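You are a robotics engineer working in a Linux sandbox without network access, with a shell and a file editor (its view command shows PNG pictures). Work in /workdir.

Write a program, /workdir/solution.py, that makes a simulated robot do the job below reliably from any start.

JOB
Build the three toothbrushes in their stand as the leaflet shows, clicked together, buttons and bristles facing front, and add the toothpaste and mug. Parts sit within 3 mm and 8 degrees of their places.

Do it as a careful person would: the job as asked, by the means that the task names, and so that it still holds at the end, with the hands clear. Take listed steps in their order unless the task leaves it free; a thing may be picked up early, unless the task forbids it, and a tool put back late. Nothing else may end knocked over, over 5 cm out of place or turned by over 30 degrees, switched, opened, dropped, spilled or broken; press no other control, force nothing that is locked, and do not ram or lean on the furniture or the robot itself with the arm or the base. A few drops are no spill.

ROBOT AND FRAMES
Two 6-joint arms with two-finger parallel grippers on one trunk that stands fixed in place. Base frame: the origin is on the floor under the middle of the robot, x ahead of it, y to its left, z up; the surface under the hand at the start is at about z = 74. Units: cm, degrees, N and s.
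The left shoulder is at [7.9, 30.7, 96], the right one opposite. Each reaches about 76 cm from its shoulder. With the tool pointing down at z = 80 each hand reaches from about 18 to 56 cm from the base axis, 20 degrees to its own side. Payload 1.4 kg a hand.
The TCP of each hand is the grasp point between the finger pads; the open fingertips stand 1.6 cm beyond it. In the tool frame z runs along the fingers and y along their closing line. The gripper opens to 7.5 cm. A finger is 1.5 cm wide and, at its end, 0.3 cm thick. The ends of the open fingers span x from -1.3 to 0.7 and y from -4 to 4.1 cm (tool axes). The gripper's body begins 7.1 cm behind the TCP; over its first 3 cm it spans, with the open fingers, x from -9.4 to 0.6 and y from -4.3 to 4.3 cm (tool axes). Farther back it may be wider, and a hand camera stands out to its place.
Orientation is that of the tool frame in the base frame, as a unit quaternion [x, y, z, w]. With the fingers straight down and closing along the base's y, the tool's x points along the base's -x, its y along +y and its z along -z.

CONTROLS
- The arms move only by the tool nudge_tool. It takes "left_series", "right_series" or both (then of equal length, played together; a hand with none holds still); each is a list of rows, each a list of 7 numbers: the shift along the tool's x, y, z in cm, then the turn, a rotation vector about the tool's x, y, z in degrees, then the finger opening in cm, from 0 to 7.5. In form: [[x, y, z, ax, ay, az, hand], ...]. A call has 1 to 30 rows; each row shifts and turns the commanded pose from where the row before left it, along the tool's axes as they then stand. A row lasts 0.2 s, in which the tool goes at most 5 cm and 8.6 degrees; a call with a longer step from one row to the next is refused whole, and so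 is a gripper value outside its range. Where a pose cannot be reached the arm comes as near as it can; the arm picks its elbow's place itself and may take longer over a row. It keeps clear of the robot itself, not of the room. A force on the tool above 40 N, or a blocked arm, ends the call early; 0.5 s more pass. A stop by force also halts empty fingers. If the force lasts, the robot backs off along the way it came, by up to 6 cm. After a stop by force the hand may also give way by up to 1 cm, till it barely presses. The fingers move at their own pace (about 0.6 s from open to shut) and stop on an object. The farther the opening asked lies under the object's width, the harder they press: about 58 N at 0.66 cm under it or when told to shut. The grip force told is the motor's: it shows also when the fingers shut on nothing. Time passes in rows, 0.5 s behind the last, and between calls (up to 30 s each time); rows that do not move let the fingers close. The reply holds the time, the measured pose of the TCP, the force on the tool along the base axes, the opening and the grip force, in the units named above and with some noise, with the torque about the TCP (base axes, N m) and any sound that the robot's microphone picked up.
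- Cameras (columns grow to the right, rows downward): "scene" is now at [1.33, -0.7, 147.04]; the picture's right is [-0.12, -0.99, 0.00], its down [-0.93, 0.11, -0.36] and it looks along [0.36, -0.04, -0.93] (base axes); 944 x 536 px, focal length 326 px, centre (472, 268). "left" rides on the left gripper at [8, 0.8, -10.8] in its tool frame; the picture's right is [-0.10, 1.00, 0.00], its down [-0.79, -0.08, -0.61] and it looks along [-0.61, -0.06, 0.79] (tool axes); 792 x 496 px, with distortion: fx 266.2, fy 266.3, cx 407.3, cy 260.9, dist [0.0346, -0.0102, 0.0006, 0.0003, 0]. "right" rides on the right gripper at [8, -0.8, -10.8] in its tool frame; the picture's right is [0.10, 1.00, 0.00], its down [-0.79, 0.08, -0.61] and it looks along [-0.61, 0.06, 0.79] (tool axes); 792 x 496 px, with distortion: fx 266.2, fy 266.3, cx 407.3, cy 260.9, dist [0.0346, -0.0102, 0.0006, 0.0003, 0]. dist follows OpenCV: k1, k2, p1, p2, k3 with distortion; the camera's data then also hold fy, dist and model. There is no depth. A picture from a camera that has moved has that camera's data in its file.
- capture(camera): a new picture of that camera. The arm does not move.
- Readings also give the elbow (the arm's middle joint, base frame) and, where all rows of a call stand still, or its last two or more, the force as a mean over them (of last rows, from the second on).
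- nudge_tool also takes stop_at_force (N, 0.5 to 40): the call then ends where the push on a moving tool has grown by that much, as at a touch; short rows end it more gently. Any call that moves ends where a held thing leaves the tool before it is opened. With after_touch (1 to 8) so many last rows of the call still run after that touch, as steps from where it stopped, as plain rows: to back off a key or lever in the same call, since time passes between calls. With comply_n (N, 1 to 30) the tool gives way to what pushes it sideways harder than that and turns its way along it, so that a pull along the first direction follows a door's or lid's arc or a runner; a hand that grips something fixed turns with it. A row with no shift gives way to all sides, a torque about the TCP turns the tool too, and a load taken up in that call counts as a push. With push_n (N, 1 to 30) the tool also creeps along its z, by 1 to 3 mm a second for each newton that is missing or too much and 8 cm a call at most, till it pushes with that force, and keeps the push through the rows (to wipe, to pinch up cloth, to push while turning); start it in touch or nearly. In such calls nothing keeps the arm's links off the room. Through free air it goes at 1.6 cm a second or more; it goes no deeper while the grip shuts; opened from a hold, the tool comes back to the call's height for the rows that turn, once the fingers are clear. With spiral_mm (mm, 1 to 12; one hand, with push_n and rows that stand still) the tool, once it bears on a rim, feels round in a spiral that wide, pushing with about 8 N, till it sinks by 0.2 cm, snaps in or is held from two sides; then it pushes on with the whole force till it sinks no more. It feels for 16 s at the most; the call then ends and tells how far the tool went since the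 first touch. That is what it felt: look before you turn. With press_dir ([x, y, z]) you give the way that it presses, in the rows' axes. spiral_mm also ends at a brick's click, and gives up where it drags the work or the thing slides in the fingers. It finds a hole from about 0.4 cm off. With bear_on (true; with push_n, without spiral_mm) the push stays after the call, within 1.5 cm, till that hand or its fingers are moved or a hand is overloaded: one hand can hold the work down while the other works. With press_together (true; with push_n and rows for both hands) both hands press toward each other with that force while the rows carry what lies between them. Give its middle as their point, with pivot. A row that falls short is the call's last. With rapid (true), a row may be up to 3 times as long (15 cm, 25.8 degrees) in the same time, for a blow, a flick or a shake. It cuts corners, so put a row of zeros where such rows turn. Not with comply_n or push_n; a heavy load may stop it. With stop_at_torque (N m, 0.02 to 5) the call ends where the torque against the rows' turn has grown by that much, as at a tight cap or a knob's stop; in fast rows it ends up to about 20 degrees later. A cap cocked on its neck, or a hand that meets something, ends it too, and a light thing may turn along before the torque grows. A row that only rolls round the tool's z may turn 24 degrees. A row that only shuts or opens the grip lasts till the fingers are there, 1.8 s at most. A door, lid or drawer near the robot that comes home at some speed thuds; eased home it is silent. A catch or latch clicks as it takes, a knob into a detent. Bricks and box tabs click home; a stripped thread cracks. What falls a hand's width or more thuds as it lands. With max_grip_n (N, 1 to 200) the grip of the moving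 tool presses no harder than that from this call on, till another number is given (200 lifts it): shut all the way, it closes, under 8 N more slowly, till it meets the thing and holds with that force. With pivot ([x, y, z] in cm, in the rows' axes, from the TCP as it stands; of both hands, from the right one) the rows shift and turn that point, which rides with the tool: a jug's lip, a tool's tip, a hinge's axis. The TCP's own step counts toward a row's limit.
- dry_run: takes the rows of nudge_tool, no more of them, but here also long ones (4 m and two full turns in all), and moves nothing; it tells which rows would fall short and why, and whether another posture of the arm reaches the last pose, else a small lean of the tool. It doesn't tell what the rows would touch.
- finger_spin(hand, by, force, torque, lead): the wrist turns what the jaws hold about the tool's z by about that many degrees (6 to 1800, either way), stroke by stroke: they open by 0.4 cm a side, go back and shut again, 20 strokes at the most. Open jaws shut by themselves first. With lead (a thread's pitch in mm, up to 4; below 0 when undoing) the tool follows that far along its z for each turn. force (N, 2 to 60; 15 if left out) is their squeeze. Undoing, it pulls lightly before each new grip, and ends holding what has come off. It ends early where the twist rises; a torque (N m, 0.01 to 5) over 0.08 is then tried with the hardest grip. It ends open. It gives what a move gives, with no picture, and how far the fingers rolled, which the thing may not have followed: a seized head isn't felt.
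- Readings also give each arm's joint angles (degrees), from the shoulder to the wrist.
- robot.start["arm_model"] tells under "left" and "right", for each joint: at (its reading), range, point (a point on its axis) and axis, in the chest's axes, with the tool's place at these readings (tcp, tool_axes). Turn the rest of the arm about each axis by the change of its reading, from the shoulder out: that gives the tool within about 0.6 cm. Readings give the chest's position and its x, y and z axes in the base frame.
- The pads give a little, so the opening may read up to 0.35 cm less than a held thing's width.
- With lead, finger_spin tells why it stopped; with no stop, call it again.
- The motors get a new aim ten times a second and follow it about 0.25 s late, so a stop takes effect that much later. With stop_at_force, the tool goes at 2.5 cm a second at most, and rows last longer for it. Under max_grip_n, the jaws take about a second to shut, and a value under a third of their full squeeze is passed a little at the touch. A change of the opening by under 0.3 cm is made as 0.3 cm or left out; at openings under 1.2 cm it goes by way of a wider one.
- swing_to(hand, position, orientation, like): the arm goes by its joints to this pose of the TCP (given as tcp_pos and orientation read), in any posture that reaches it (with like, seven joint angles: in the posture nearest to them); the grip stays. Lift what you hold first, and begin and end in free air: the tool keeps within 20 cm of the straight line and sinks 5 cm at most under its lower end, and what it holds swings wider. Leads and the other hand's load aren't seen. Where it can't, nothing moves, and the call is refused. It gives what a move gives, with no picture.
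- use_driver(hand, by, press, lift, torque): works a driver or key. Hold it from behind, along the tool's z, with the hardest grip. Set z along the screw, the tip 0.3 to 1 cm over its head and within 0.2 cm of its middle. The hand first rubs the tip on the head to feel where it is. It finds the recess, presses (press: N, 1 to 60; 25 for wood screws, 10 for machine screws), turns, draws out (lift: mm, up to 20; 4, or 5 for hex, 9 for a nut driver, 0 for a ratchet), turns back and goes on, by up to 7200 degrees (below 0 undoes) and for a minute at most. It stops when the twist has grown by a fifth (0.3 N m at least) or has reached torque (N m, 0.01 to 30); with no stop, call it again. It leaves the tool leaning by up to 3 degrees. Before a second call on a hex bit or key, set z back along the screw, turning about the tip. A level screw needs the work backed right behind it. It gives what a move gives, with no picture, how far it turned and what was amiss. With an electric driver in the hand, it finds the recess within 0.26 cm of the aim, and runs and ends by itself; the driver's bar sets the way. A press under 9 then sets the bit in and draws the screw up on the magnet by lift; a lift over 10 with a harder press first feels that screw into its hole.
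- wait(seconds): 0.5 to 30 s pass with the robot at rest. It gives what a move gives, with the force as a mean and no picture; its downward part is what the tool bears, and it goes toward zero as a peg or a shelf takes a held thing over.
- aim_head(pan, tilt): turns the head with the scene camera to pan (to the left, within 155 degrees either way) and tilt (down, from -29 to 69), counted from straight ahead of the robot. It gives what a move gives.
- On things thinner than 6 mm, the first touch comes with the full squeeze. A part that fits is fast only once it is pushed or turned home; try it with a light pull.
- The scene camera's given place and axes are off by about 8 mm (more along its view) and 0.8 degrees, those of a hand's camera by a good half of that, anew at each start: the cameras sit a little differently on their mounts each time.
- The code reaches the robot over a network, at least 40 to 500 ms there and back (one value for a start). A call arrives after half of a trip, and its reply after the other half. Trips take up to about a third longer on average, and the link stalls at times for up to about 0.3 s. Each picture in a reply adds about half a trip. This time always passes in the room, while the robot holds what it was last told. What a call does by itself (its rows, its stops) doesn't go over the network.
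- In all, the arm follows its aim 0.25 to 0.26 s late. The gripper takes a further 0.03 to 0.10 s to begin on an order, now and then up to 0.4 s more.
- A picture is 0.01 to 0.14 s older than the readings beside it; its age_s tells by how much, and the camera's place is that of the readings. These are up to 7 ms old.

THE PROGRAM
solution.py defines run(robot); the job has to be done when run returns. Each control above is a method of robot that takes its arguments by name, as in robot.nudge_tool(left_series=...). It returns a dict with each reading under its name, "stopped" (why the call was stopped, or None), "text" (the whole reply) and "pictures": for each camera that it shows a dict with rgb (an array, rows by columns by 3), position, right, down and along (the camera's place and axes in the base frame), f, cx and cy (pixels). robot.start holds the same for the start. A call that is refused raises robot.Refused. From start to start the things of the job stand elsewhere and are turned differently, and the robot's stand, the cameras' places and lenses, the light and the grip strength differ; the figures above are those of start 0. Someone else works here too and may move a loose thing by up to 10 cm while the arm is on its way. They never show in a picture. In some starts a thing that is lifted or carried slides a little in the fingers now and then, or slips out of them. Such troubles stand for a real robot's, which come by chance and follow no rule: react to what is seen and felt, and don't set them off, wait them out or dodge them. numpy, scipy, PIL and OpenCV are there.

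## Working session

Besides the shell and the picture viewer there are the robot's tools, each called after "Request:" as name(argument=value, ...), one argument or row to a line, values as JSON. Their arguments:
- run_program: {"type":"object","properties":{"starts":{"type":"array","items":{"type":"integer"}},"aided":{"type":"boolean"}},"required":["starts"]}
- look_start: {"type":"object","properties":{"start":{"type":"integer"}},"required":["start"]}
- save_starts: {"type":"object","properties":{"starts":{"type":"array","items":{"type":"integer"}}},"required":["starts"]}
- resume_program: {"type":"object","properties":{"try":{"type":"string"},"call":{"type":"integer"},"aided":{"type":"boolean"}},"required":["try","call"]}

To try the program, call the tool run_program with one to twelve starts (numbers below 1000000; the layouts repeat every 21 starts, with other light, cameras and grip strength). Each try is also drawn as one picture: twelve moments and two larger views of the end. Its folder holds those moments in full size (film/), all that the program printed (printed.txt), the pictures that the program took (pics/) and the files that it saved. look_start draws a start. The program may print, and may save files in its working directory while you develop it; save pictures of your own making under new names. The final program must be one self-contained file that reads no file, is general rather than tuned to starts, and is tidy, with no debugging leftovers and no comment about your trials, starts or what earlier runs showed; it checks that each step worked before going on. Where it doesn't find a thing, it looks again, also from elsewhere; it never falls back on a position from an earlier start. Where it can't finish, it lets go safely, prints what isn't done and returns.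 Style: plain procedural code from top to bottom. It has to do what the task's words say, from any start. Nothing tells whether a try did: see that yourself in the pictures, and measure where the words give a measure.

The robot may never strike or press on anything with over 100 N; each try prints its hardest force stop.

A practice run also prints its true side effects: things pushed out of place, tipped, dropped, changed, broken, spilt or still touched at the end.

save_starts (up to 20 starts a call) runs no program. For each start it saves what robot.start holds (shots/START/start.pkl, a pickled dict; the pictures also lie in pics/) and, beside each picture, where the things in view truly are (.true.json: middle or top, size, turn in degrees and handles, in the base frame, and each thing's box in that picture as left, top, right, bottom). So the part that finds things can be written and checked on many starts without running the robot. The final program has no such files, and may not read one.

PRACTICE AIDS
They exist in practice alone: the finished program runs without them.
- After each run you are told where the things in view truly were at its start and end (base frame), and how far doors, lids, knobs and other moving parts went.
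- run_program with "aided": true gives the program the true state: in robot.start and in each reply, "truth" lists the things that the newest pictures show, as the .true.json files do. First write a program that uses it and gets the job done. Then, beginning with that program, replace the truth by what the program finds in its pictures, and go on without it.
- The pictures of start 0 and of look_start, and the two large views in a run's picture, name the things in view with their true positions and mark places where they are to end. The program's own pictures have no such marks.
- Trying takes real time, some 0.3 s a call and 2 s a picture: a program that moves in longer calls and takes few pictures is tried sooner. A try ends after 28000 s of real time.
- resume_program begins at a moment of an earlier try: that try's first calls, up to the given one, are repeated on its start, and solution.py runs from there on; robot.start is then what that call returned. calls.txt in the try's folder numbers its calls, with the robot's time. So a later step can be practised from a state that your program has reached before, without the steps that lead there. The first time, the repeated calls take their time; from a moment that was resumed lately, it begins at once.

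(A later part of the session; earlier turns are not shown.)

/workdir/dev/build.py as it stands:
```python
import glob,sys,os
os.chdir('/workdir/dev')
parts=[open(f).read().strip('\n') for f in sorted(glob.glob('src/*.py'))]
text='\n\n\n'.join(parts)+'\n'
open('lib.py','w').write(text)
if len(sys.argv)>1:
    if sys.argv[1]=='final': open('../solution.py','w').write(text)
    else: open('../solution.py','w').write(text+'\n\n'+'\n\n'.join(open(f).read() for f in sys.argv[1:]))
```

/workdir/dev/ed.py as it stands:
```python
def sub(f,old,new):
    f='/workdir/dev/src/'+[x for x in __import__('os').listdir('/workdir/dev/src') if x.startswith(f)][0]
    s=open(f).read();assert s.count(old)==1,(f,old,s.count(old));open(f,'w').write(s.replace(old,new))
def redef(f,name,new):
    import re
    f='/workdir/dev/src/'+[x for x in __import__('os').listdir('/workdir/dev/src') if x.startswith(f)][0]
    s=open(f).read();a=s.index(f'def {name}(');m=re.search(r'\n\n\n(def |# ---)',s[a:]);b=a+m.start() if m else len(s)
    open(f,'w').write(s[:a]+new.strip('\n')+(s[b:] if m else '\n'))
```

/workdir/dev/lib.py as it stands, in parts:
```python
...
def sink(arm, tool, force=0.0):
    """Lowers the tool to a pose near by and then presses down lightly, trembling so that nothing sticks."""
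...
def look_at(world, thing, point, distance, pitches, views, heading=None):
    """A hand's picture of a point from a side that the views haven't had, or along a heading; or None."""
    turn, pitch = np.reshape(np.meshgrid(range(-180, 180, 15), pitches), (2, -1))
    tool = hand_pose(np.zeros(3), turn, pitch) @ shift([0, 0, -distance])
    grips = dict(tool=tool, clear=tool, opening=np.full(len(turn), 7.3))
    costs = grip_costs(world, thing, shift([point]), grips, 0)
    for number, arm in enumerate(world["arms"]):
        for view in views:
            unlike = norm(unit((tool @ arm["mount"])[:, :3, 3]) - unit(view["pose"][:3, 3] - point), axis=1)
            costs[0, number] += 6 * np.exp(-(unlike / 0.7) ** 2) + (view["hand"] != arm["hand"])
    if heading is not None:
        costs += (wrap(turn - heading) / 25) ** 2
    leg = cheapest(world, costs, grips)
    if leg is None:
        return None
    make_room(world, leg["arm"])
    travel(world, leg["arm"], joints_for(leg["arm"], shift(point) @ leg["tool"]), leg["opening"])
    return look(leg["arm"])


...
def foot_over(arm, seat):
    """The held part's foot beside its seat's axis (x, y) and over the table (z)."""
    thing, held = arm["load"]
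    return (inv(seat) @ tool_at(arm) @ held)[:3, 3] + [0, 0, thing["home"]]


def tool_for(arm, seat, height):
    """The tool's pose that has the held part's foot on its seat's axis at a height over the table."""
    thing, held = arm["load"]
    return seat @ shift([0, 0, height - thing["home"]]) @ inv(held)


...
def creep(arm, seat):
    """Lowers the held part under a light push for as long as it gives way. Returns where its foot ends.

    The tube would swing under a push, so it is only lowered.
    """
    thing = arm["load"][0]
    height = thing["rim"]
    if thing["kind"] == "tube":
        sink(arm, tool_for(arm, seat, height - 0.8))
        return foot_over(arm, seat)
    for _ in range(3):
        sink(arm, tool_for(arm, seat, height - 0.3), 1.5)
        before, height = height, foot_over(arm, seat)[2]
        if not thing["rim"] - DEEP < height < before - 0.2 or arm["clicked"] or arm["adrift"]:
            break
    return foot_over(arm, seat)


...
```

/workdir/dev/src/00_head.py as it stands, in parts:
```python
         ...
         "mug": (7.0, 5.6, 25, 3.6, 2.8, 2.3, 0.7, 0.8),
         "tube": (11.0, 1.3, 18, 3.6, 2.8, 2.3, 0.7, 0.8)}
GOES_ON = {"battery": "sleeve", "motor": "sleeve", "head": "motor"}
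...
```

Request:
run_program(
  starts=[86,128,98,101,143,132,140,141,151,136,134,121],
  aided=true,
)

```text
start 86: the program ran to its end; ended at 84 s after 34 calls; force stops 0; side effects: none; picture: runs/044_start86/film.png
truly, at the start (base frame, cm): toothbrush stand middle [66.7, -3.9, 75.4], turned -102.0 degrees; battery sleeve middle [41.2, -0.6, 76.4], turned 58.0 degrees; toothbrush battery middle [54.6, -1.7, 76.5], turned 159.0 degrees; battery sleeve middle [50.0, 28.1, 76.4], turned -124.0 degrees; toothbrush battery middle [47.8, 22.1, 76.5], turned 39.0 degrees; battery sleeve middle [46.6, 4.8, 76.4], turned 142.0 degrees; toothbrush battery middle [53.3, 7.2, 76.5], turned -148.0 degrees; toothpaste tube middle [38.7, 35.7, 80.3], turned -140.0 degrees; tooth mug middle [59.6, 20.5, 78.2], turned -93.0 degrees; motor unit middle [49.7, -21.8, 80.0], turned -108.0 degrees; brush head middle [40.9, -25.8, 78.5], turned -108.0 degrees; motor unit middle [47.7, -28.0, 80.0], turned -108.0 degrees; brush head middle [44.9, -13.4, 78.5], turned -108.0 degrees; motor unit middle [51.8, -15.7, 80.0], turned -108.0 degrees; brush head middle [42.9, -19.6, 78.5], turned -108.0 degrees; cell block middle [41.0, 12.0, 74.9], turned -90.0 degrees
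truly, at the end (base frame, cm): toothbrush stand middle [66.7, -3.9, 75.4], turned -102.0 degrees; battery sleeve middle [41.2, -0.6, 76.4], turned 58.0 degrees; toothbrush battery middle [54.6, -1.7, 76.5], turned 159.0 degrees; battery sleeve middle [50.0, 28.1, 76.4], turned -124.0 degrees; toothbrush battery middle [47.8, 22.1, 76.5], turned 39.0 degrees; battery sleeve middle [46.6, 4.8, 76.4], turned 142.0 degrees; toothbrush battery middle [53.3, 7.2, 76.5], turned -148.0 degrees; toothpaste tube middle [38.7, 35.7, 80.3], turned -140.0 degrees; tooth mug middle [59.6, 20.5, 78.2], turned -93.0 degrees; motor unit middle [49.7, -21.8, 80.0], turned -108.0 degrees; brush head middle [40.9, -25.8, 78.5], turned -108.0 degrees; motor unit middle [47.7, -28.0, 80.0], turned -108.0 degrees; brush head middle [44.9, -13.4, 78.5], turned -108.0 degrees; motor unit middle [51.8, -15.7, 80.0], turned -108.0 degrees; brush head middle [42.9, -19.6, 78.5], turned -108.0 degrees
force 18
                         ~^^^^^^^^
  File "solution.py", line 1567, in find_turn
    view = look_at(world, thing, place + [0, 0, MARK_HEIGHTS[kind]], 5,
                   (0, 15, 30, 45, 55) if kind == "tube" else (15, 25, 35, 45, 55), views, facing)
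  File "solution.py", line 1470, in look_at
    costs = grip_costs(world, thing, shift([point]), grips, 0)
  File "solution.py", line 1131, in grip_costs
    each = np.min([clearance(arm, joints[chosen], hand_balls(grips["width"][alike].min()), things),
                                                             ~~~~~^^^^^^^^^
KeyError: 'width'

start 128: the program ran to its end; ended at 83 s after 34 calls; force stops 0; side effects: none; picture: runs/044_start128/film.png
truly, at the start (base frame, cm): toothbrush stand middle [66.7, -3.9, 75.4], turned -102.0 degrees; battery sleeve middle [41.2, -0.6, 76.4], turned 58.0 degrees; toothbrush battery middle [54.6, -1.7, 76.5], turned 159.0 degrees; battery sleeve middle [50.0, 28.1, 76.4], turned -124.0 degrees; toothbrush battery middle [47.8, 22.1, 76.5], turned 39.0 degrees; battery sleeve middle [46.6, 4.8, 76.4], turned 142.0 degrees; toothbrush battery middle [53.3, 7.2, 76.5], turned -148.0 degrees; toothpaste tube middle [38.7, 35.7, 80.3], turned -140.0 degrees; tooth mug middle [59.6, 20.5, 78.2], turned -93.0 degrees; motor unit middle [49.7, -21.8, 80.0], turned -108.0 degrees; brush head middle [40.9, -25.8, 78.5], turned -108.0 degrees; motor unit middle [47.7, -28.0, 80.0], turned -108.0 degrees; brush head middle [44.9, -13.4, 78.5], turned -108.0 degrees; motor unit middle [51.8, -15.7, 80.0], turned -108.0 degrees; brush head middle [42.9, -19.6, 78.5], turned -108.0 degrees; peg board middle [46.4, -20.8, 75.3], turned -108.0 degrees
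truly, at the end (base frame, cm): toothbrush stand middle [66.7, -3.9, 75.4], turned -102.0 degrees; battery sleeve middle [41.2, -0.6, 76.4], turned 58.0 degrees; toothbrush battery middle [54.6, -1.7, 76.5], turned 159.0 degrees; battery sleeve middle [50.0, 28.1, 76.4], turned -124.0 degrees; toothbrush battery middle [47.8, 22.1, 76.5], turned 39.0 degrees; battery sleeve middle [46.6, 4.8, 76.4], turned 142.0 degrees; toothbrush battery middle [53.3, 7.2, 76.5], turned -148.0 degrees; toothpaste tube middle [38.7, 35.7, 80.3], turned -140.0 degrees; tooth mug middle [59.6, 20.5, 78.2], turned -93.0 degrees; motor unit middle [49.7, -21.8, 80.0], turned -108.0 degrees; brush head middle [40.9, -25.8, 78.5], turned -108.0 degrees; motor unit middle [47.7, -28.0, 80.0], turned -108.0 degrees; brush head middle [44.9, -13.4, 78.5], turned -108.0 degrees; motor unit middle [51.8, -15.7, 80.0], turned -108.0 degrees; brush head middle [42.9, -19.6, 78.5], turned -108.0 degrees
force 26
                         ~^^^^^^^^
  File "solution.py", line 1567, in find_turn
    view = look_at(world, thing, place + [0, 0, MARK_HEIGHTS[kind]], 5,
                   (0, 15, 30, 45, 55) if kind == "tube" else (15, 25, 35, 45, 55), views, facing)
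  File "solution.py", line 1470, in look_at
    costs = grip_costs(world, thing, shift([point]), grips, 0)
  File "solution.py", line 1131, in grip_costs
    each = np.min([clearance(arm, joints[chosen], hand_balls(grips["width"][alike].min()), things),
                                                             ~~~~~^^^^^^^^^
KeyError: 'width'

start 98: the program ran to its end; ended at 82 s after 34 calls; force stops 0; side effects: none; picture: runs/044_start98/film.png
truly, at the start (base frame, cm): toothbrush stand middle [47.7, 11.2, 75.4], turned -65.0 degrees; battery sleeve middle [42.8, 43.3, 76.4], turned 23.0 degrees; toothbrush battery middle [31.7, 12.9, 76.5], turned -90.0 degrees; battery sleeve middle [67.0, 35.3, 76.4], turned 154.0 degrees; toothbrush battery middle [43.6, 38.9, 76.5], turned -19.0 degrees; battery sleeve middle [36.6, 44.3, 76.4], turned 41.0 degrees; toothbrush battery middle [26.7, -6.3, 76.5], turned 126.0 degrees; toothpaste tube middle [51.4, 49.6, 80.3], turned 166.0 degrees; tooth mug middle [52.9, 39.3, 78.2], turned 72.0 degrees; motor unit middle [56.3, -18.5, 80.0], turned -76.0 degrees; brush head middle [50.9, -26.5, 78.5], turned -76.0 degrees; motor unit middle [57.9, -24.8, 80.0], turned -76.0 degrees; brush head middle [47.8, -13.9, 78.5], turned -76.0 degrees; motor unit middle [54.8, -12.2, 80.0], turned -76.0 degrees; brush head middle [49.4, -20.2, 78.5], turned -76.0 degrees; cell block middle [31.0, 27.0, 74.9], turned -90.0 degrees
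truly, at the end (base frame, cm): toothbrush stand middle [47.7, 11.2, 75.4], turned -65.0 degrees; battery sleeve middle [42.8, 43.3, 76.4], turned 23.0 degrees; toothbrush battery middle [31.7, 12.9, 76.5], turned -90.0 degrees; battery sleeve middle [67.0, 35.3, 76.4], turned 154.0 degrees; toothbrush battery middle [43.6, 38.9, 76.5], turned -19.0 degrees; battery sleeve middle [36.6, 44.3, 76.4], turned 41.0 degrees; toothbrush battery middle [26.7, -6.3, 76.5], turned 126.0 degrees; toothpaste tube middle [51.4, 49.6, 80.3], turned 166.0 degrees; tooth mug middle [52.9, 39.3, 78.2], turned 72.0 degrees; motor unit middle [56.3, -18.5, 80.0], turned -76.0 degrees; brush head middle [50.9, -26.5, 78.5], turned -76.0 degrees; motor unit middle [57.9, -24.8, 80.0], turned -76.0 degrees; brush head middle [47.8, -13.9, 78.5], turned -76.0 degrees; motor unit middle [54.8, -12.2, 80.0], turned -76.0 degrees; brush head middle [49.4, -20.2, 78.5], turned -76.0 degrees; cell block middle [31.0, 27.0, 74.9], turned -90.0 degrees
force 18
                         ~^^^^^^^^
  File "solution.py", line 1567, in find_turn
    view = look_at(world, thing, place + [0, 0, MARK_HEIGHTS[kind]], 5,
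                   (0, 15, 30, 45, 55) if kind == "tube" else (15, 25, 35, 45, 55), views, facing)
  File "solution.py", line 1470, in look_at
    costs = grip_costs(world, thing, shift([point]), grips, 0)
  File "solution.py", line 1131, in grip_costs
    each = np.min([clearance(arm, joints[chosen], hand_balls(grips["width"][alike].min()), things),
                                                             ~~~~~^^^^^^^^^
KeyError: 'width'

start 101: the program ran to its end; ended at 85 s after 34 calls; force stops 0; side effects: none; picture: runs/044_start101/film.png
truly, at the start (base frame, cm): toothbrush stand middle [61.7, -4.0, 75.4], turned 68.0 degrees; battery sleeve middle [47.4, 12.8, 76.4], turned 46.0 degrees; toothbrush battery middle [56.2, 26.4, 76.5], turned -52.0 degrees; battery sleeve middle [41.3, 36.2, 76.4], turned -100.0 degrees; toothbrush battery middle [37.9, 25.1, 76.5], turned -61.0 degrees; battery sleeve middle [47.9, 18.4, 76.4], turned -171.0 degrees; toothbrush battery middle [48.3, 4.6, 76.5], turned -177.0 degrees; toothpaste tube middle [59.6, 37.4, 80.3], turned 101.0 degrees; tooth mug middle [66.4, 24.7, 78.2], turned 52.0 degrees; motor unit middle [48.3, -36.6, 80.0], turned -112.0 degrees; brush head middle [39.2, -40.0, 78.5], turned -112.0 degrees; motor unit middle [45.9, -42.7, 80.0], turned -112.0 degrees; brush head middle [44.0, -28.0, 78.5], turned -112.0 degrees; motor unit middle [50.7, -30.6, 80.0], turned -112.0 degrees; brush head middle [41.6, -34.0, 78.5], turned -112.0 degrees; peg board middle [45.0, -35.4, 75.3], turned -112.0 degrees
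truly, at the end (base frame, cm): toothbrush stand middle [61.7, -4.0, 75.4], turned 68.0 degrees; battery sleeve middle [47.4, 12.8, 76.4], turned 46.0 degrees; toothbrush battery middle [56.2, 26.4, 76.5], turned -52.0 degrees; battery sleeve middle [41.3, 36.2, 76.4], turned -100.0 degrees; toothbrush battery middle [37.9, 25.1, 76.5], turned -61.0 degrees; battery sleeve middle [47.9, 18.4, 76.4], turned -171.0 degrees; toothbrush battery middle [48.3, 4.6, 76.5], turned -177.0 degrees; toothpaste tube middle [59.6, 37.4, 80.3], turned 101.0 degrees; tooth mug middle [66.4, 24.7, 78.2], turned 52.0 degrees; motor unit middle [48.3, -36.6, 80.0], turned -112.0 degrees; brush head middle [39.2, -40.0, 78.5], turned -112.0 degrees; motor unit middle [45.9, -42.7, 80.0], turned -112.0 degrees; brush head middle [44.0, -28.0, 78.5], turned -112.0 degrees; motor unit middle [50.7, -30.6, 80.0], turned -112.0 degrees; brush head middle [41.6, -34.0, 78.5], turned -112.0 degrees; peg board middle [45.0, -35.4, 75.3], turned -112.0 degrees
force 18
                         ~^^^^^^^^
  File "solution.py", line 1567, in find_turn
    view = look_at(world, thing, place + [0, 0, MARK_HEIGHTS[kind]], 5,
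                   (0, 15, 30, 45, 55) if kind == "tube" else (15, 25, 35, 45, 55), views, facing)
  File "solution.py", line 1470, in look_at
    costs = grip_costs(world, thing, shift([point]), grips, 0)
  File "solution.py", line 1131, in grip_costs
    each = np.min([clearance(arm, joints[chosen], hand_balls(grips["width"][alike].min()), things),
                                                             ~~~~~^^^^^^^^^
KeyError: 'width'

start 143: the program ran to its end; ended at 80 s after 34 calls; force stops 0; side effects: none; picture: runs/044_start143/film.png
truly, at the start (base frame, cm): toothbrush stand middle [61.7, -4.0, 75.4], turned 68.0 degrees; battery sleeve middle [47.4, 12.8, 76.4], turned 46.0 degrees; toothbrush battery middle [56.2, 26.4, 76.5], turned -52.0 degrees; battery sleeve middle [41.3, 36.2, 76.4], turned -100.0 degrees; toothbrush battery middle [37.9, 25.1, 76.5], turned -61.0 degrees; battery sleeve middle [47.9, 18.4, 76.4], turned -171.0 degrees; toothbrush battery middle [48.3, 4.6, 76.5], turned -177.0 degrees; toothpaste tube middle [59.6, 37.4, 80.3], turned 101.0 degrees; tooth mug middle [66.4, 24.7, 78.2], turned 52.0 degrees; motor unit middle [48.3, -36.6, 80.0], turned -112.0 degrees; brush head middle [39.2, -40.0, 78.5], turned -112.0 degrees; motor unit middle [45.9, -42.7, 80.0], turned -112.0 degrees; brush head middle [44.0, -28.0, 78.5], turned -112.0 degrees; motor unit middle [50.7, -30.6, 80.0], turned -112.0 degrees; brush head middle [41.6, -34.0, 78.5], turned -112.0 degrees; peg board middle [45.0, -35.4, 75.3], turned -112.0 degrees
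truly, at the end (base frame, cm): toothbrush stand middle [61.7, -4.0, 75.4], turned 68.0 degrees; battery sleeve middle [47.4, 12.8, 76.4], turned 46.0 degrees; toothbrush battery middle [56.2, 26.4, 76.5], turned -52.0 degrees; battery sleeve middle [41.3, 36.2, 76.4], turned -100.0 degrees; toothbrush battery middle [37.9, 25.1, 76.5], turned -61.0 degrees; battery sleeve middle [47.9, 18.4, 76.4], turned -171.0 degrees; toothbrush battery middle [48.3, 4.6, 76.5], turned -177.0 degrees; toothpaste tube middle [59.6, 37.4, 80.3], turned 101.0 degrees; tooth mug middle [66.4, 24.7, 78.2], turned 52.0 degrees; motor unit middle [48.3, -36.6, 80.0], turned -112.0 degrees; brush head middle [39.2, -40.0, 78.5], turned -112.0 degrees; motor unit middle [45.9, -42.7, 80.0], turned -112.0 degrees; brush head middle [44.0, -28.0, 78.5], turned -112.0 degrees; motor unit middle [50.7, -30.6, 80.0], turned -112.0 degrees; brush head middle [41.6, -34.0, 78.5], turned -112.0 degrees; peg board middle [45.0, -35.4, 75.3], turned -112.0 degrees
force 26
                         ~^^^^^^^^
  File "solution.py", line 1567, in find_turn
    view = look_at(world, thing, place + [0, 0, MARK_HEIGHTS[kind]], 5,
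                   (0, 15, 30, 45, 55) if kind == "tube" else (15, 25, 35, 45, 55), views, facing)
  File "solution.py", line 1470, in look_at
    costs = grip_costs(world, thing, shift([point]), grips, 0)
  File "solution.py", line 1131, in grip_costs
    each = np.min([clearance(arm, joints[chosen], hand_balls(grips["width"][alike].min()), things),
                                                             ~~~~~^^^^^^^^^
KeyError: 'width'

start 132: the program ran to its end; ended at 76 s after 34 calls; force stops 0; side effects: none; picture: runs/044_start132/film.png
truly, at the start (base frame, cm): toothbrush stand middle [62.1, -9.8, 75.4], turned 61.0 degrees; battery sleeve middle [55.7, 11.0, 76.4], turned -35.0 degrees; toothbrush battery middle [47.0, 9.7, 76.5], turned -86.0 degrees; battery sleeve middle [57.5, 18.3, 76.4], turned 62.0 degrees; toothbrush battery middle [37.3, 21.1, 76.5], turned 78.0 degrees; battery sleeve middle [49.2, 25.9, 76.4], turned -33.0 degrees; toothbrush battery middle [45.3, -5.9, 76.5], turned 178.0 degrees; toothpaste tube middle [61.3, 33.9, 80.3], turned -32.0 degrees; tooth mug middle [65.8, 15.8, 78.2], turned -50.0 degrees; motor unit middle [50.7, -38.9, 80.0], turned -56.0 degrees; brush head middle [48.4, -48.3, 78.5], turned -56.0 degrees; motor unit middle [54.4, -44.3, 80.0], turned -56.0 degrees; brush head middle [41.1, -37.6, 78.5], turned -56.0 degrees; motor unit middle [47.1, -33.5, 80.0], turned -56.0 degrees; brush head middle [44.8, -43.0, 78.5], turned -56.0 degrees; peg board middle [47.8, -40.9, 75.3], turned -56.0 degrees
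truly, at the end (base frame, cm): toothbrush stand middle [62.1, -9.8, 75.4], turned 61.0 degrees; battery sleeve middle [55.7, 11.0, 76.4], turned -35.0 degrees; toothbrush battery middle [47.0, 9.7, 76.5], turned -86.0 degrees; battery sleeve middle [57.5, 18.3, 76.4], turned 62.0 degrees; toothbrush battery middle [37.3, 21.1, 76.5], turned 78.0 degrees; battery sleeve middle [49.2, 25.9, 76.4], turned -33.0 degrees; toothbrush battery middle [45.3, -5.9, 76.5], turned 178.0 degrees; toothpaste tube middle [61.3, 33.9, 80.3], turned -32.0 degrees; tooth mug middle [65.8, 15.8, 78.2], turned -50.0 degrees; motor unit middle [50.7, -38.9, 80.0], turned -56.0 degrees; brush head middle [48.4, -48.3, 78.5], turned -56.0 degrees; motor unit middle [54.4, -44.3, 80.0], turned -56.0 degrees; brush head middle [41.1, -37.6, 78.5], turned -56.0 degrees; motor unit middle [47.1, -33.5, 80.0], turned -56.0 degrees; brush head middle [44.8, -43.0, 78.5], turned -56.0 degrees; peg board middle [47.8, -40.9, 75.3], turned -56.0 degrees
force 18
                         ~^^^^^^^^
  File "solution.py", line 1567, in find_turn
    view = look_at(world, thing, place + [0, 0, MARK_HEIGHTS[kind]], 5,
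                   (0, 15, 30, 45, 55) if kind == "tube" else (15, 25, 35, 45, 55), views, facing)
  File "solution.py", line 1470, in look_at
    costs = grip_costs(world, thing, shift([point]), grips, 0)
  File "solution.py", line 1131, in grip_costs
    each = np.min([clearance(arm, joints[chosen], hand_balls(grips["width"][alike].min()), things),
                                                             ~~~~~^^^^^^^^^
KeyError: 'width'

start 140: the program ran to its end; ended at 89 s after 34 calls; force stops 0; side effects: none; picture: runs/044_start140/film.png
truly, at the start (base frame, cm): toothbrush stand middle [47.7, 11.2, 75.4], turned -65.0 degrees; battery sleeve middle [42.8, 43.3, 76.4], turned 23.0 degrees; toothbrush battery middle [31.7, 12.9, 76.5], turned -90.0 degrees; battery sleeve middle [67.0, 35.3, 76.4], turned 154.0 degrees; toothbrush battery middle [43.6, 38.9, 76.5], turned -19.0 degrees; battery sleeve middle [36.6, 44.3, 76.4], turned 41.0 degrees; toothbrush battery middle [26.7, -6.3, 76.5], turned 126.0 degrees; toothpaste tube middle [51.4, 49.6, 80.3], turned 166.0 degrees; tooth mug middle [52.9, 39.3, 78.2], turned 72.0 degrees; motor unit middle [56.3, -18.5, 80.0], turned -76.0 degrees; brush head middle [50.9, -26.5, 78.5], turned -76.0 degrees; motor unit middle [57.9, -24.8, 80.0], turned -76.0 degrees; brush head middle [47.8, -13.9, 78.5], turned -76.0 degrees; motor unit middle [54.8, -12.2, 80.0], turned -76.0 degrees; brush head middle [49.4, -20.2, 78.5], turned -76.0 degrees; cell block middle [31.0, 27.0, 74.9], turned -90.0 degrees
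truly, at the end (base frame, cm): toothbrush stand middle [47.7, 11.2, 75.4], turned -65.0 degrees; battery sleeve middle [42.8, 43.3, 76.4], turned 23.0 degrees; toothbrush battery middle [31.7, 12.9, 76.5], turned -90.0 degrees; battery sleeve middle [67.0, 35.3, 76.4], turned 154.0 degrees; toothbrush battery middle [43.6, 38.9, 76.5], turned -19.0 degrees; battery sleeve middle [36.6, 44.3, 76.4], turned 41.0 degrees; toothbrush battery middle [26.7, -6.3, 76.5], turned 126.0 degrees; toothpaste tube middle [51.4, 49.6, 80.3], turned 166.0 degrees; tooth mug middle [52.9, 39.3, 78.2], turned 72.0 degrees; motor unit middle [56.3, -18.5, 80.0], turned -76.0 degrees; brush head middle [50.9, -26.5, 78.5], turned -76.0 degrees; motor unit middle [57.9, -24.8, 80.0], turned -76.0 degrees; brush head middle [47.8, -13.9, 78.5], turned -76.0 degrees; motor unit middle [54.8, -12.2, 80.0], turned -76.0 degrees; brush head middle [49.4, -20.2, 78.5], turned -76.0 degrees; cell block middle [31.0, 27.0, 74.9], turned -90.0 degrees
force 26
                         ~^^^^^^^^
  File "solution.py", line 1567, in find_turn
    view = look_at(world, thing, place + [0, 0, MARK_HEIGHTS[kind]], 5,
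                   (0, 15, 30, 45, 55) if kind == "tube" else (15, 25, 35, 45, 55), views, facing)
  File "solution.py", line 1470, in look_at
    costs = grip_costs(world, thing, shift([point]), grips, 0)
  File "solution.py", line 1131, in grip_costs
    each = np.min([clearance(arm, joints[chosen], hand_balls(grips["width"][alike].min()), things),
                                                             ~~~~~^^^^^^^^^
KeyError: 'width'

start 141: the program ran to its end; ended at 93 s after 36 calls; force stops 0; side effects: none; picture: runs/044_start141/film.png
truly, at the start (base frame, cm): toothbrush stand middle [46.0, 10.0, 75.4], turned -90.0 degrees; battery sleeve middle [63.0, 56.5, 76.4], turned 64.0 degrees; toothbrush battery middle [37.2, 13.1, 76.5], turned 67.0 degrees; battery sleeve middle [47.9, 43.9, 76.4], turned 179.0 degrees; toothbrush battery middle [34.6, 8.2, 76.5], turned -13.0 degrees; battery sleeve middle [37.7, 49.5, 76.4], turned 9.0 degrees; toothbrush battery middle [37.0, 3.4, 76.5], turned 151.0 degrees; toothpaste tube middle [49.4, 35.2, 80.3], turned 153.0 degrees; tooth mug middle [54.4, 22.3, 78.2], turned -1.0 degrees; motor unit middle [51.3, -19.3, 80.0], turned -65.0 degrees; brush head middle [47.6, -28.3, 78.5], turned -65.0 degrees; motor unit middle [54.1, -25.2, 80.0], turned -65.0 degrees; brush head middle [42.0, -16.6, 78.5], turned -65.0 degrees; motor unit middle [48.5, -13.5, 80.0], turned -65.0 degrees; brush head middle [44.8, -22.4, 78.5], turned -65.0 degrees; cell block middle [31.0, 22.0, 74.9], turned -90.0 degrees
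truly, at the end (base frame, cm): toothbrush stand middle [46.0, 10.0, 75.4], turned -90.0 degrees; battery sleeve middle [63.0, 56.5, 76.4], turned 64.0 degrees; toothbrush battery middle [37.2, 13.1, 76.5], turned 67.0 degrees; battery sleeve middle [47.9, 43.9, 76.4], turned 179.0 degrees; toothbrush battery middle [34.6, 8.2, 76.5], turned -13.0 degrees; battery sleeve middle [37.7, 49.5, 76.4], turned 9.0 degrees; toothbrush battery middle [37.0, 3.4, 76.5], turned 151.0 degrees; toothpaste tube middle [49.4, 35.2, 80.3], turned 153.0 degrees; tooth mug middle [54.4, 22.3, 78.2], turned -1.0 degrees; motor unit middle [51.3, -19.3, 80.0], turned -65.0 degrees; brush head middle [47.6, -28.3, 78.5], turned -65.0 degrees; motor unit middle [54.1, -25.2, 80.0], turned -65.0 degrees; brush head middle [42.0, -16.6, 78.5], turned -65.0 degrees; motor unit middle [48.5, -13.5, 80.0], turned -65.0 degrees; brush head middle [44.8, -22.4, 78.5], turned -65.0 degrees; cell block middle [31.0, 22.0, 74.9], turned -90.0 degrees
force 26
                         ~^^^^^^^^
  File "solution.py", line 1567, in find_turn
    view = look_at(world, thing, place + [0, 0, MARK_HEIGHTS[kind]], 5,
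                   (0, 15, 30, 45, 55) if kind == "tube" else (15, 25, 35, 45, 55), views, facing)
  File "solution.py", line 1470, in look_at
    costs = grip_costs(world, thing, shift([point]), grips, 0)
  File "solution.py", line 1131, in grip_costs
    each = np.min([clearance(arm, joints[chosen], hand_balls(grips["width"][alike].min()), things),
                                                             ~~~~~^^^^^^^^^
KeyError: 'width'

start 151: the program ran to its end; ended at 86 s after 34 calls; force stops 0; side effects: none; picture: runs/044_start151/film.png
truly, at the start (base frame, cm): toothbrush stand middle [47.1, -2.4, 75.4], turned 90.0 degrees; battery sleeve middle [24.1, 2.5, 76.4], turned 127.0 degrees; toothbrush battery middle [49.6, 46.2, 76.5], turned 149.0 degrees; battery sleeve middle [55.0, -1.4, 76.4], turned -4.0 degrees; toothbrush battery middle [32.1, -17.0, 76.5], turned 63.0 degrees; battery sleeve middle [30.9, 26.3, 76.4], turned -86.0 degrees; toothbrush battery middle [37.2, 10.9, 76.5], turned 168.0 degrees; toothpaste tube middle [55.9, 33.8, 80.3], turned 47.0 degrees; tooth mug middle [49.6, 22.4, 78.2], turned 54.0 degrees; motor unit middle [55.9, -33.2, 80.0], turned -87.0 degrees; brush head middle [49.1, -40.1, 78.5], turned -87.0 degrees; motor unit middle [56.3, -39.7, 80.0], turned -87.0 degrees; brush head middle [48.3, -27.1, 78.5], turned -87.0 degrees; motor unit middle [55.5, -26.7, 80.0], turned -87.0 degrees; brush head middle [48.7, -33.6, 78.5], turned -87.0 degrees; cell block middle [31.0, 12.0, 74.9], turned -90.0 degrees
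truly, at the end (base frame, cm): toothbrush stand middle [47.1, -2.4, 75.4], turned 90.0 degrees; battery sleeve middle [24.1, 2.5, 76.4], turned 127.0 degrees; toothbrush battery middle [49.6, 46.2, 76.5], turned 149.0 degrees; battery sleeve middle [55.0, -1.4, 76.4], turned -4.0 degrees; toothbrush battery middle [32.1, -17.0, 76.5], turned 63.0 degrees; battery sleeve middle [30.9, 26.3, 76.4], turned -86.0 degrees; toothbrush battery middle [37.2, 10.9, 76.5], turned 168.0 degrees; toothpaste tube middle [55.9, 33.8, 80.3], turned 47.0 degrees; tooth mug middle [49.6, 22.4, 78.2], turned 54.0 degrees; motor unit middle [55.9, -33.2, 80.0], turned -87.0 degrees; brush head middle [49.1, -40.1, 78.5], turned -87.0 degrees; motor unit middle [56.3, -39.7, 80.0], turned -87.0 degrees; brush head middle [48.3, -27.1, 78.5], turned -87.0 degrees; motor unit middle [55.5, -26.7, 80.0], turned -87.0 degrees; brush head middle [48.7, -33.6, 78.5], turned -87.0 degrees
force 26
                         ~^^^^^^^^
  File "solution.py", line 1567, in find_turn
    view = look_at(world, thing, place + [0, 0, MARK_HEIGHTS[kind]], 5,
                   (0, 15, 30, 45, 55) if kind == "tube" else (15, 25, 35, 45, 55), views, facing)
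  File "solution.py", line 1470, in look_at
    costs = grip_costs(world, thing, shift([point]), grips, 0)
  File "solution.py", line 1131, in grip_costs
    each = np.min([clearance(arm, joints[chosen], hand_balls(grips["width"][alike].min()), things),
                                                             ~~~~~^^^^^^^^^
KeyError: 'width'

start 136: the program ran to its end; ended at 83 s after 34 calls; force stops 0; side effects: none; picture: runs/044_start136/film.png
truly, at the start (base frame, cm): toothbrush stand middle [51.0, 0.0, 75.4], turned -90.0 degrees; battery sleeve middle [45.1, 36.6, 76.4], turned -176.0 degrees; toothbrush battery middle [63.3, -5.5, 76.5], turned 88.0 degrees; battery sleeve middle [49.1, 43.2, 76.4], turned -28.0 degrees; toothbrush battery middle [42.8, 6.9, 76.5], turned 102.0 degrees; battery sleeve middle [51.0, 26.5, 76.4], turned -73.0 degrees; toothbrush battery middle [60.4, -22.0, 76.5], turned 151.0 degrees; toothpaste tube middle [66.1, 30.1, 80.3], turned 174.0 degrees; tooth mug middle [62.7, 10.0, 78.2], turned 12.0 degrees; motor unit middle [49.1, -35.8, 80.0], turned -72.0 degrees; brush head middle [44.3, -44.2, 78.5], turned -72.0 degrees; motor unit middle [51.2, -42.0, 80.0], turned -72.0 degrees; brush head middle [40.3, -31.9, 78.5], turned -72.0 degrees; motor unit middle [47.1, -29.7, 80.0], turned -72.0 degrees; brush head middle [42.3, -38.1, 78.5], turned -72.0 degrees; peg board middle [45.8, -36.9, 75.3], turned -72.0 degrees
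truly, at the end (base frame, cm): toothbrush stand middle [51.0, 0.0, 75.4], turned -90.0 degrees; battery sleeve middle [45.1, 36.6, 76.4], turned -176.0 degrees; toothbrush battery middle [63.3, -5.5, 76.5], turned 88.0 degrees; battery sleeve middle [49.1, 43.2, 76.4], turned -28.0 degrees; toothbrush battery middle [42.8, 6.9, 76.5], turned 102.0 degrees; battery sleeve middle [51.0, 26.5, 76.4], turned -73.0 degrees; toothbrush battery middle [60.4, -22.0, 76.5], turned 151.0 degrees; toothpaste tube middle [66.1, 30.1, 80.3], turned 174.0 degrees; tooth mug middle [62.7, 10.0, 78.2], turned 12.0 degrees; motor unit middle [49.1, -35.8, 80.0], turned -72.0 degrees; brush head middle [44.3, -44.2, 78.5], turned -72.0 degrees; motor unit middle [51.2, -42.0, 80.0], turned -72.0 degrees; brush head middle [40.3, -31.9, 78.5], turned -72.0 degrees; motor unit middle [47.1, -29.7, 80.0], turned -72.0 degrees; brush head middle [42.3, -38.1, 78.5], turned -72.0 degrees; peg board middle [45.8, -36.9, 75.3], turned -72.0 degrees
force 26
                         ~^^^^^^^^
  File "solution.py", line 1567, in find_turn
    view = look_at(world, thing, place + [0, 0, MARK_HEIGHTS[kind]], 5,
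                   (0, 15, 30, 45, 55) if kind == "tube" else (15, 25, 35, 45, 55), views, facing)
  File "solution.py", line 1470, in look_at
    costs = grip_costs(world, thing, shift([point]), grips, 0)
  File "solution.py", line 1131, in grip_costs
    each = np.min([clearance(arm, joints[chosen], hand_balls(grips["width"][alike].min()), things),
                                                             ~~~~~^^^^^^^^^
KeyError: 'width'

start 134: the program ran to its end; ended at 80 s after 34 calls; force stops 0; side effects: none; picture: runs/044_start134/film.png
truly, at the start (base frame, cm): toothbrush stand middle [50.8, 10.4, 75.4], turned -88.0 degrees; battery sleeve middle [61.4, 19.3, 76.4], turned 151.0 degrees; toothbrush battery middle [51.4, 49.3, 76.5], turned -96.0 degrees; battery sleeve middle [38.8, 8.6, 76.4], turned 1.0 degrees; toothbrush battery middle [68.4, 37.8, 76.5], turned 136.0 degrees; battery sleeve middle [37.1, 43.6, 76.4], turned -119.0 degrees; toothbrush battery middle [61.3, 2.2, 76.5], turned -12.0 degrees; toothpaste tube middle [52.5, 33.2, 80.3], turned -63.0 degrees; tooth mug middle [60.9, 33.7, 78.2], turned -136.0 degrees; motor unit middle [55.0, -18.4, 80.0], turned -53.0 degrees; brush head middle [53.1, -27.9, 78.5], turned -53.0 degrees; motor unit middle [58.8, -23.6, 80.0], turned -53.0 degrees; brush head middle [45.3, -17.5, 78.5], turned -53.0 degrees; motor unit middle [51.1, -13.2, 80.0], turned -53.0 degrees; brush head middle [49.2, -22.7, 78.5], turned -53.0 degrees; cell block middle [41.0, 22.0, 74.9], turned -90.0 degrees
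truly, at the end (base frame, cm): toothbrush stand middle [50.8, 10.4, 75.4], turned -88.0 degrees; battery sleeve middle [61.4, 19.3, 76.4], turned 151.0 degrees; toothbrush battery middle [51.4, 49.3, 76.5], turned -96.0 degrees; battery sleeve middle [38.8, 8.6, 76.4], turned 1.0 degrees; toothbrush battery middle [68.4, 37.8, 76.5], turned 136.0 degrees; battery sleeve middle [37.1, 43.6, 76.4], turned -119.0 degrees; toothbrush battery middle [61.3, 2.2, 76.5], turned -12.0 degrees; toothpaste tube middle [52.5, 33.2, 80.3], turned -63.0 degrees; tooth mug middle [60.9, 33.7, 78.2], turned -136.0 degrees; motor unit middle [55.0, -18.4, 80.0], turned -53.0 degrees; brush head middle [53.1, -27.9, 78.5], turned -53.0 degrees; motor unit middle [58.8, -23.6, 80.0], turned -53.0 degrees; brush head middle [45.3, -17.5, 78.5], turned -53.0 degrees; motor unit middle [51.1, -13.2, 80.0], turned -53.0 degrees; brush head middle [49.2, -22.7, 78.5], turned -53.0 degrees
force 18
                         ~^^^^^^^^
  File "solution.py", line 1567, in find_turn
    view = look_at(world, thing, place + [0, 0, MARK_HEIGHTS[kind]], 5,
                   (0, 15, 30, 45, 55) if kind == "tube" else (15, 25, 35, 45, 55), views, facing)
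  File "solution.py", line 1470, in look_at
    costs = grip_costs(world, thing, shift([point]), grips, 0)
  File "solution.py", line 1131, in grip_costs
    each = np.min([clearance(arm, joints[chosen], hand_balls(grips["width"][alike].min()), things),
                                                             ~~~~~^^^^^^^^^
KeyError: 'width'

start 121: the program ran to its end; ended at 89 s after 34 calls; force stops 0; side effects: none; picture: runs/044_start121/film.png
truly, at the start (base frame, cm): toothbrush stand middle [40.4, 6.8, 75.4], turned -87.0 degrees; battery sleeve middle [20.9, 21.4, 76.4], turned 87.0 degrees; toothbrush battery middle [30.8, -3.7, 76.5], turned 136.0 degrees; battery sleeve middle [27.1, 5.5, 76.4], turned 61.0 degrees; toothbrush battery middle [55.4, 11.2, 76.5], turned -107.0 degrees; battery sleeve middle [31.8, 42.6, 76.4], turned -32.0 degrees; toothbrush battery middle [37.5, 36.3, 76.5], turned -129.0 degrees; toothpaste tube middle [58.4, 40.0, 80.3], turned 10.0 degrees; tooth mug middle [52.3, 22.8, 78.2], turned -131.0 degrees; motor unit middle [50.5, -23.9, 80.0], turned -108.0 degrees; brush head middle [41.6, -27.8, 78.5], turned -108.0 degrees; motor unit middle [48.4, -30.0, 80.0], turned -108.0 degrees; brush head middle [45.6, -15.4, 78.5], turned -108.0 degrees; motor unit middle [52.5, -17.7, 80.0], turned -108.0 degrees; brush head middle [43.6, -21.6, 78.5], turned -108.0 degrees; cell block middle [26.0, 22.0, 74.9], turned -90.0 degrees
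truly, at the end (base frame, cm): toothbrush stand middle [40.4, 6.8, 75.4], turned -87.0 degrees; battery sleeve middle [20.9, 21.4, 76.4], turned 87.0 degrees; toothbrush battery middle [30.8, -3.7, 76.5], turned 136.0 degrees; battery sleeve middle [27.1, 5.5, 76.4], turned 61.0 degrees; toothbrush battery middle [55.4, 11.2, 76.5], turned -107.0 degrees; battery sleeve middle [31.8, 42.6, 76.4], turned -32.0 degrees; toothbrush battery middle [37.5, 36.3, 76.5], turned -129.0 degrees; toothpaste tube middle [58.4, 40.0, 80.3], turned 10.0 degrees; tooth mug middle [52.3, 22.8, 78.2], turned -131.0 degrees; motor unit middle [50.5, -23.9, 80.0], turned -108.0 degrees; brush head middle [41.6, -27.8, 78.5], turned -108.0 degrees; motor unit middle [48.4, -30.0, 80.0], turned -108.0 degrees; brush head middle [45.6, -15.4, 78.5], turned -108.0 degrees; motor unit middle [52.5, -17.7, 80.0], turned -108.0 degrees; brush head middle [43.6, -21.6, 78.5], turned -108.0 degrees; cell block middle [26.0, 22.0, 74.9], turned -90.0 degrees
force 34
                         ~^^^^^^^^
  File "solution.py", line 1567, in find_turn
    view = look_at(world, thing, place + [0, 0, MARK_HEIGHTS[kind]], 5,
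                   (0, 15, 30, 45, 55) if kind == "tube" else (15, 25, 35, 45, 55), views, facing)
  File "solution.py", line 1470, in look_at
    costs = grip_costs(world, thing, shift([point]), grips, 0)
  File "solution.py", line 1131, in grip_costs
    each = np.min([clearance(arm, joints[chosen], hand_balls(grips["width"][alike].min()), things),
                                                             ~~~~~^^^^^^^^^
KeyError: 'width'
```

```bash
cd /workdir/dev; cat > e.py <<'E'
from ed import *
sub('75','''opening=np.full(len(turn), 7.3))''','''opening=np.full(len(turn), 7.3), width=np.full(len(turn), 7.3))''')
E
python3 e.py; python3 build.py log.py hooks.py x13.py; grep -n 'grip_costs(' src/*.py | cut -c1-150
```

```text
src/61_legs.py:58:def grip_costs(world, thing, poses, grips, rise, left_out=None):
src/61_legs.py:65:        return np.concatenate([grip_costs(world, thing, some, grips, rise) for some in np.array_split(poses, 16)])
src/61_legs.py:110:    return grip_costs(world, thing, spots, grips, LIFT) + ways[:, None, None] / 60
src/61_legs.py:115:    return grip_costs(world, thing, thing["pose"][None], grips, LIFT, base)[0] + grips["cost"]
src/61_legs.py:122:    costs = grip_costs(world, thing, goals, grips, thing["hover"] + 0.8 - thing["release"], base_of(world, thing))
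src/61_legs.py:168:    stay = (grip_costs(built, thing, spots, grips, LIFT) + onward).min((1, 2), keepdims=True)
src/75_survey.py:97:    costs = grip_costs(world, thing, shift([point]), grips, 0)
src/80_work.py:338:        costs = grip_costs(world, thing, spots, grip, LIFT)[:, list(SIDE).index(arm["hand"]), 0]
```

Request:
run_program(
  starts=[143],
  aided=true,
)

```text
start 143: the program ran to its end; ended at 287 s after 107 calls; force stops 0; side effects: none; picture: runs/045_start143/film.png
truly, at the start (base frame, cm): toothbrush stand middle [61.7, -4.0, 75.4], turned 68.0 degrees; battery sleeve middle [47.4, 12.8, 76.4], turned 46.0 degrees; toothbrush battery middle [56.2, 26.4, 76.5], turned -52.0 degrees; battery sleeve middle [41.3, 36.2, 76.4], turned -100.0 degrees; toothbrush battery middle [37.9, 25.1, 76.5], turned -61.0 degrees; battery sleeve middle [47.9, 18.4, 76.4], turned -171.0 degrees; toothbrush battery middle [48.3, 4.6, 76.5], turned -177.0 degrees; toothpaste tube middle [59.6, 37.4, 80.3], turned 101.0 degrees; tooth mug middle [66.4, 24.7, 78.2], turned 52.0 degrees; motor unit middle [48.3, -36.6, 80.0], turned -112.0 degrees; brush head middle [39.2, -40.0, 78.5], turned -112.0 degrees; motor unit middle [45.9, -42.7, 80.0], turned -112.0 degrees; brush head middle [44.0, -28.0, 78.5], turned -112.0 degrees; motor unit middle [50.7, -30.6, 80.0], turned -112.0 degrees; brush head middle [41.6, -34.0, 78.5], turned -112.0 degrees; peg board middle [45.0, -35.4, 75.3], turned -112.0 degrees
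truly, at the end (base frame, cm): toothbrush stand middle [61.7, -4.0, 75.4], turned 68.0 degrees; battery sleeve middle [47.4, 12.8, 76.4], turned 46.0 degrees; toothbrush battery middle [56.2, 26.4, 76.5], turned -52.0 degrees; battery sleeve middle [41.3, 36.2, 76.4], turned -100.0 degrees; toothbrush battery middle [37.9, 25.1, 76.5], turned -61.0 degrees; battery sleeve middle [47.9, 18.4, 76.4], turned -171.0 degrees; toothbrush battery middle [48.3, 4.6, 76.5], turned -177.0 degrees; toothpaste tube middle [63.3, 1.2, 81.1], turned 65.0 degrees; tooth mug middle [66.4, 24.7, 78.2], turned 52.0 degrees; motor unit middle [48.3, -36.6, 80.0], turned -112.0 degrees; brush head middle [39.2, -40.0, 78.5], turned -112.0 degrees; motor unit middle [45.9, -42.7, 80.0], turned -112.0 degrees; brush head middle [44.0, -28.0, 78.5], turned -112.0 degrees; motor unit middle [50.7, -30.6, 80.0], turned -112.0 degrees; brush head middle [41.6, -34.0, 78.5], turned -112.0 degrees; peg board middle [45.0, -35.4, 75.3], turned -112.0 degrees
force 26
placed True
```

```bash
cd /workdir/dev; grep '^@\|^==\|TUBE IN\|END\|TEXT\|grip' /workdir/runs/045*/notes.txt | cut -c1-150
```

```text
@ force 26
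== tube.b left head 11 pitch 62 cost 19.3   call 36
  grip 43 4.08 24.1
@ (-0.1, 0) IN  [-0.07 -0.22 -0.63] swung before 1.3 pitch 62 w 4.08
@ (0.2, 0) IN  [ 0.18 -0.05 -0.65] swung before 2.2 pitch 60 w 4.08
@ (-0.4, 0) out [-0.09  0.01 -0.37] swung before 0.1 pitch 60 w 4.08
@ (0.5, 0) out [ 0.73  0.14 -0.34] swung before -0.1 pitch 60 w 4.08
@ (-0.7, 0) out [-0.23 -0.18 -0.38] swung before 0.0 pitch 60 w 3.99
@ (-0.1, 0.25) IN  [ 0.17  0.03 -0.55] swung before -0.4 pitch 60 w 3.99
@ (-0.1, -0.25) out [ 0.21 -0.11 -0.4 ] swung before 0.7 pitch 60 w 3.99
@ (-0.1, 0) out [ 0.2   0.1  -0.45] swung before -0.4 pitch 60 w 3.99
  TUBE IN 0.81
  END True placed True
```

```bash
cd /workdir/dev; cat > e.py <<'E'
from ed import *
sub('80','''        sink(arm, tool_for(arm, seat, height - 0.8))
''','''        sink(arm, tool_for(arm, seat, height - 0.75))
        if foot_over(arm, seat)[2] < height - 0.33:
            sink(arm, tool_for(arm, seat, height - 1.4))
''')
sub('00','''"tube": (11.0, 1.3, 18, 3.6, 2.8, 2.3, 0.7, 0.8)''','''"tube": (11.0, 1.3, 18, 3.6, 2.8, 1.85, 0.7, 0.8)''')
E
python3 e.py; python3 build.py log.py hooks.py x13.py
```

```text
(no output)
```

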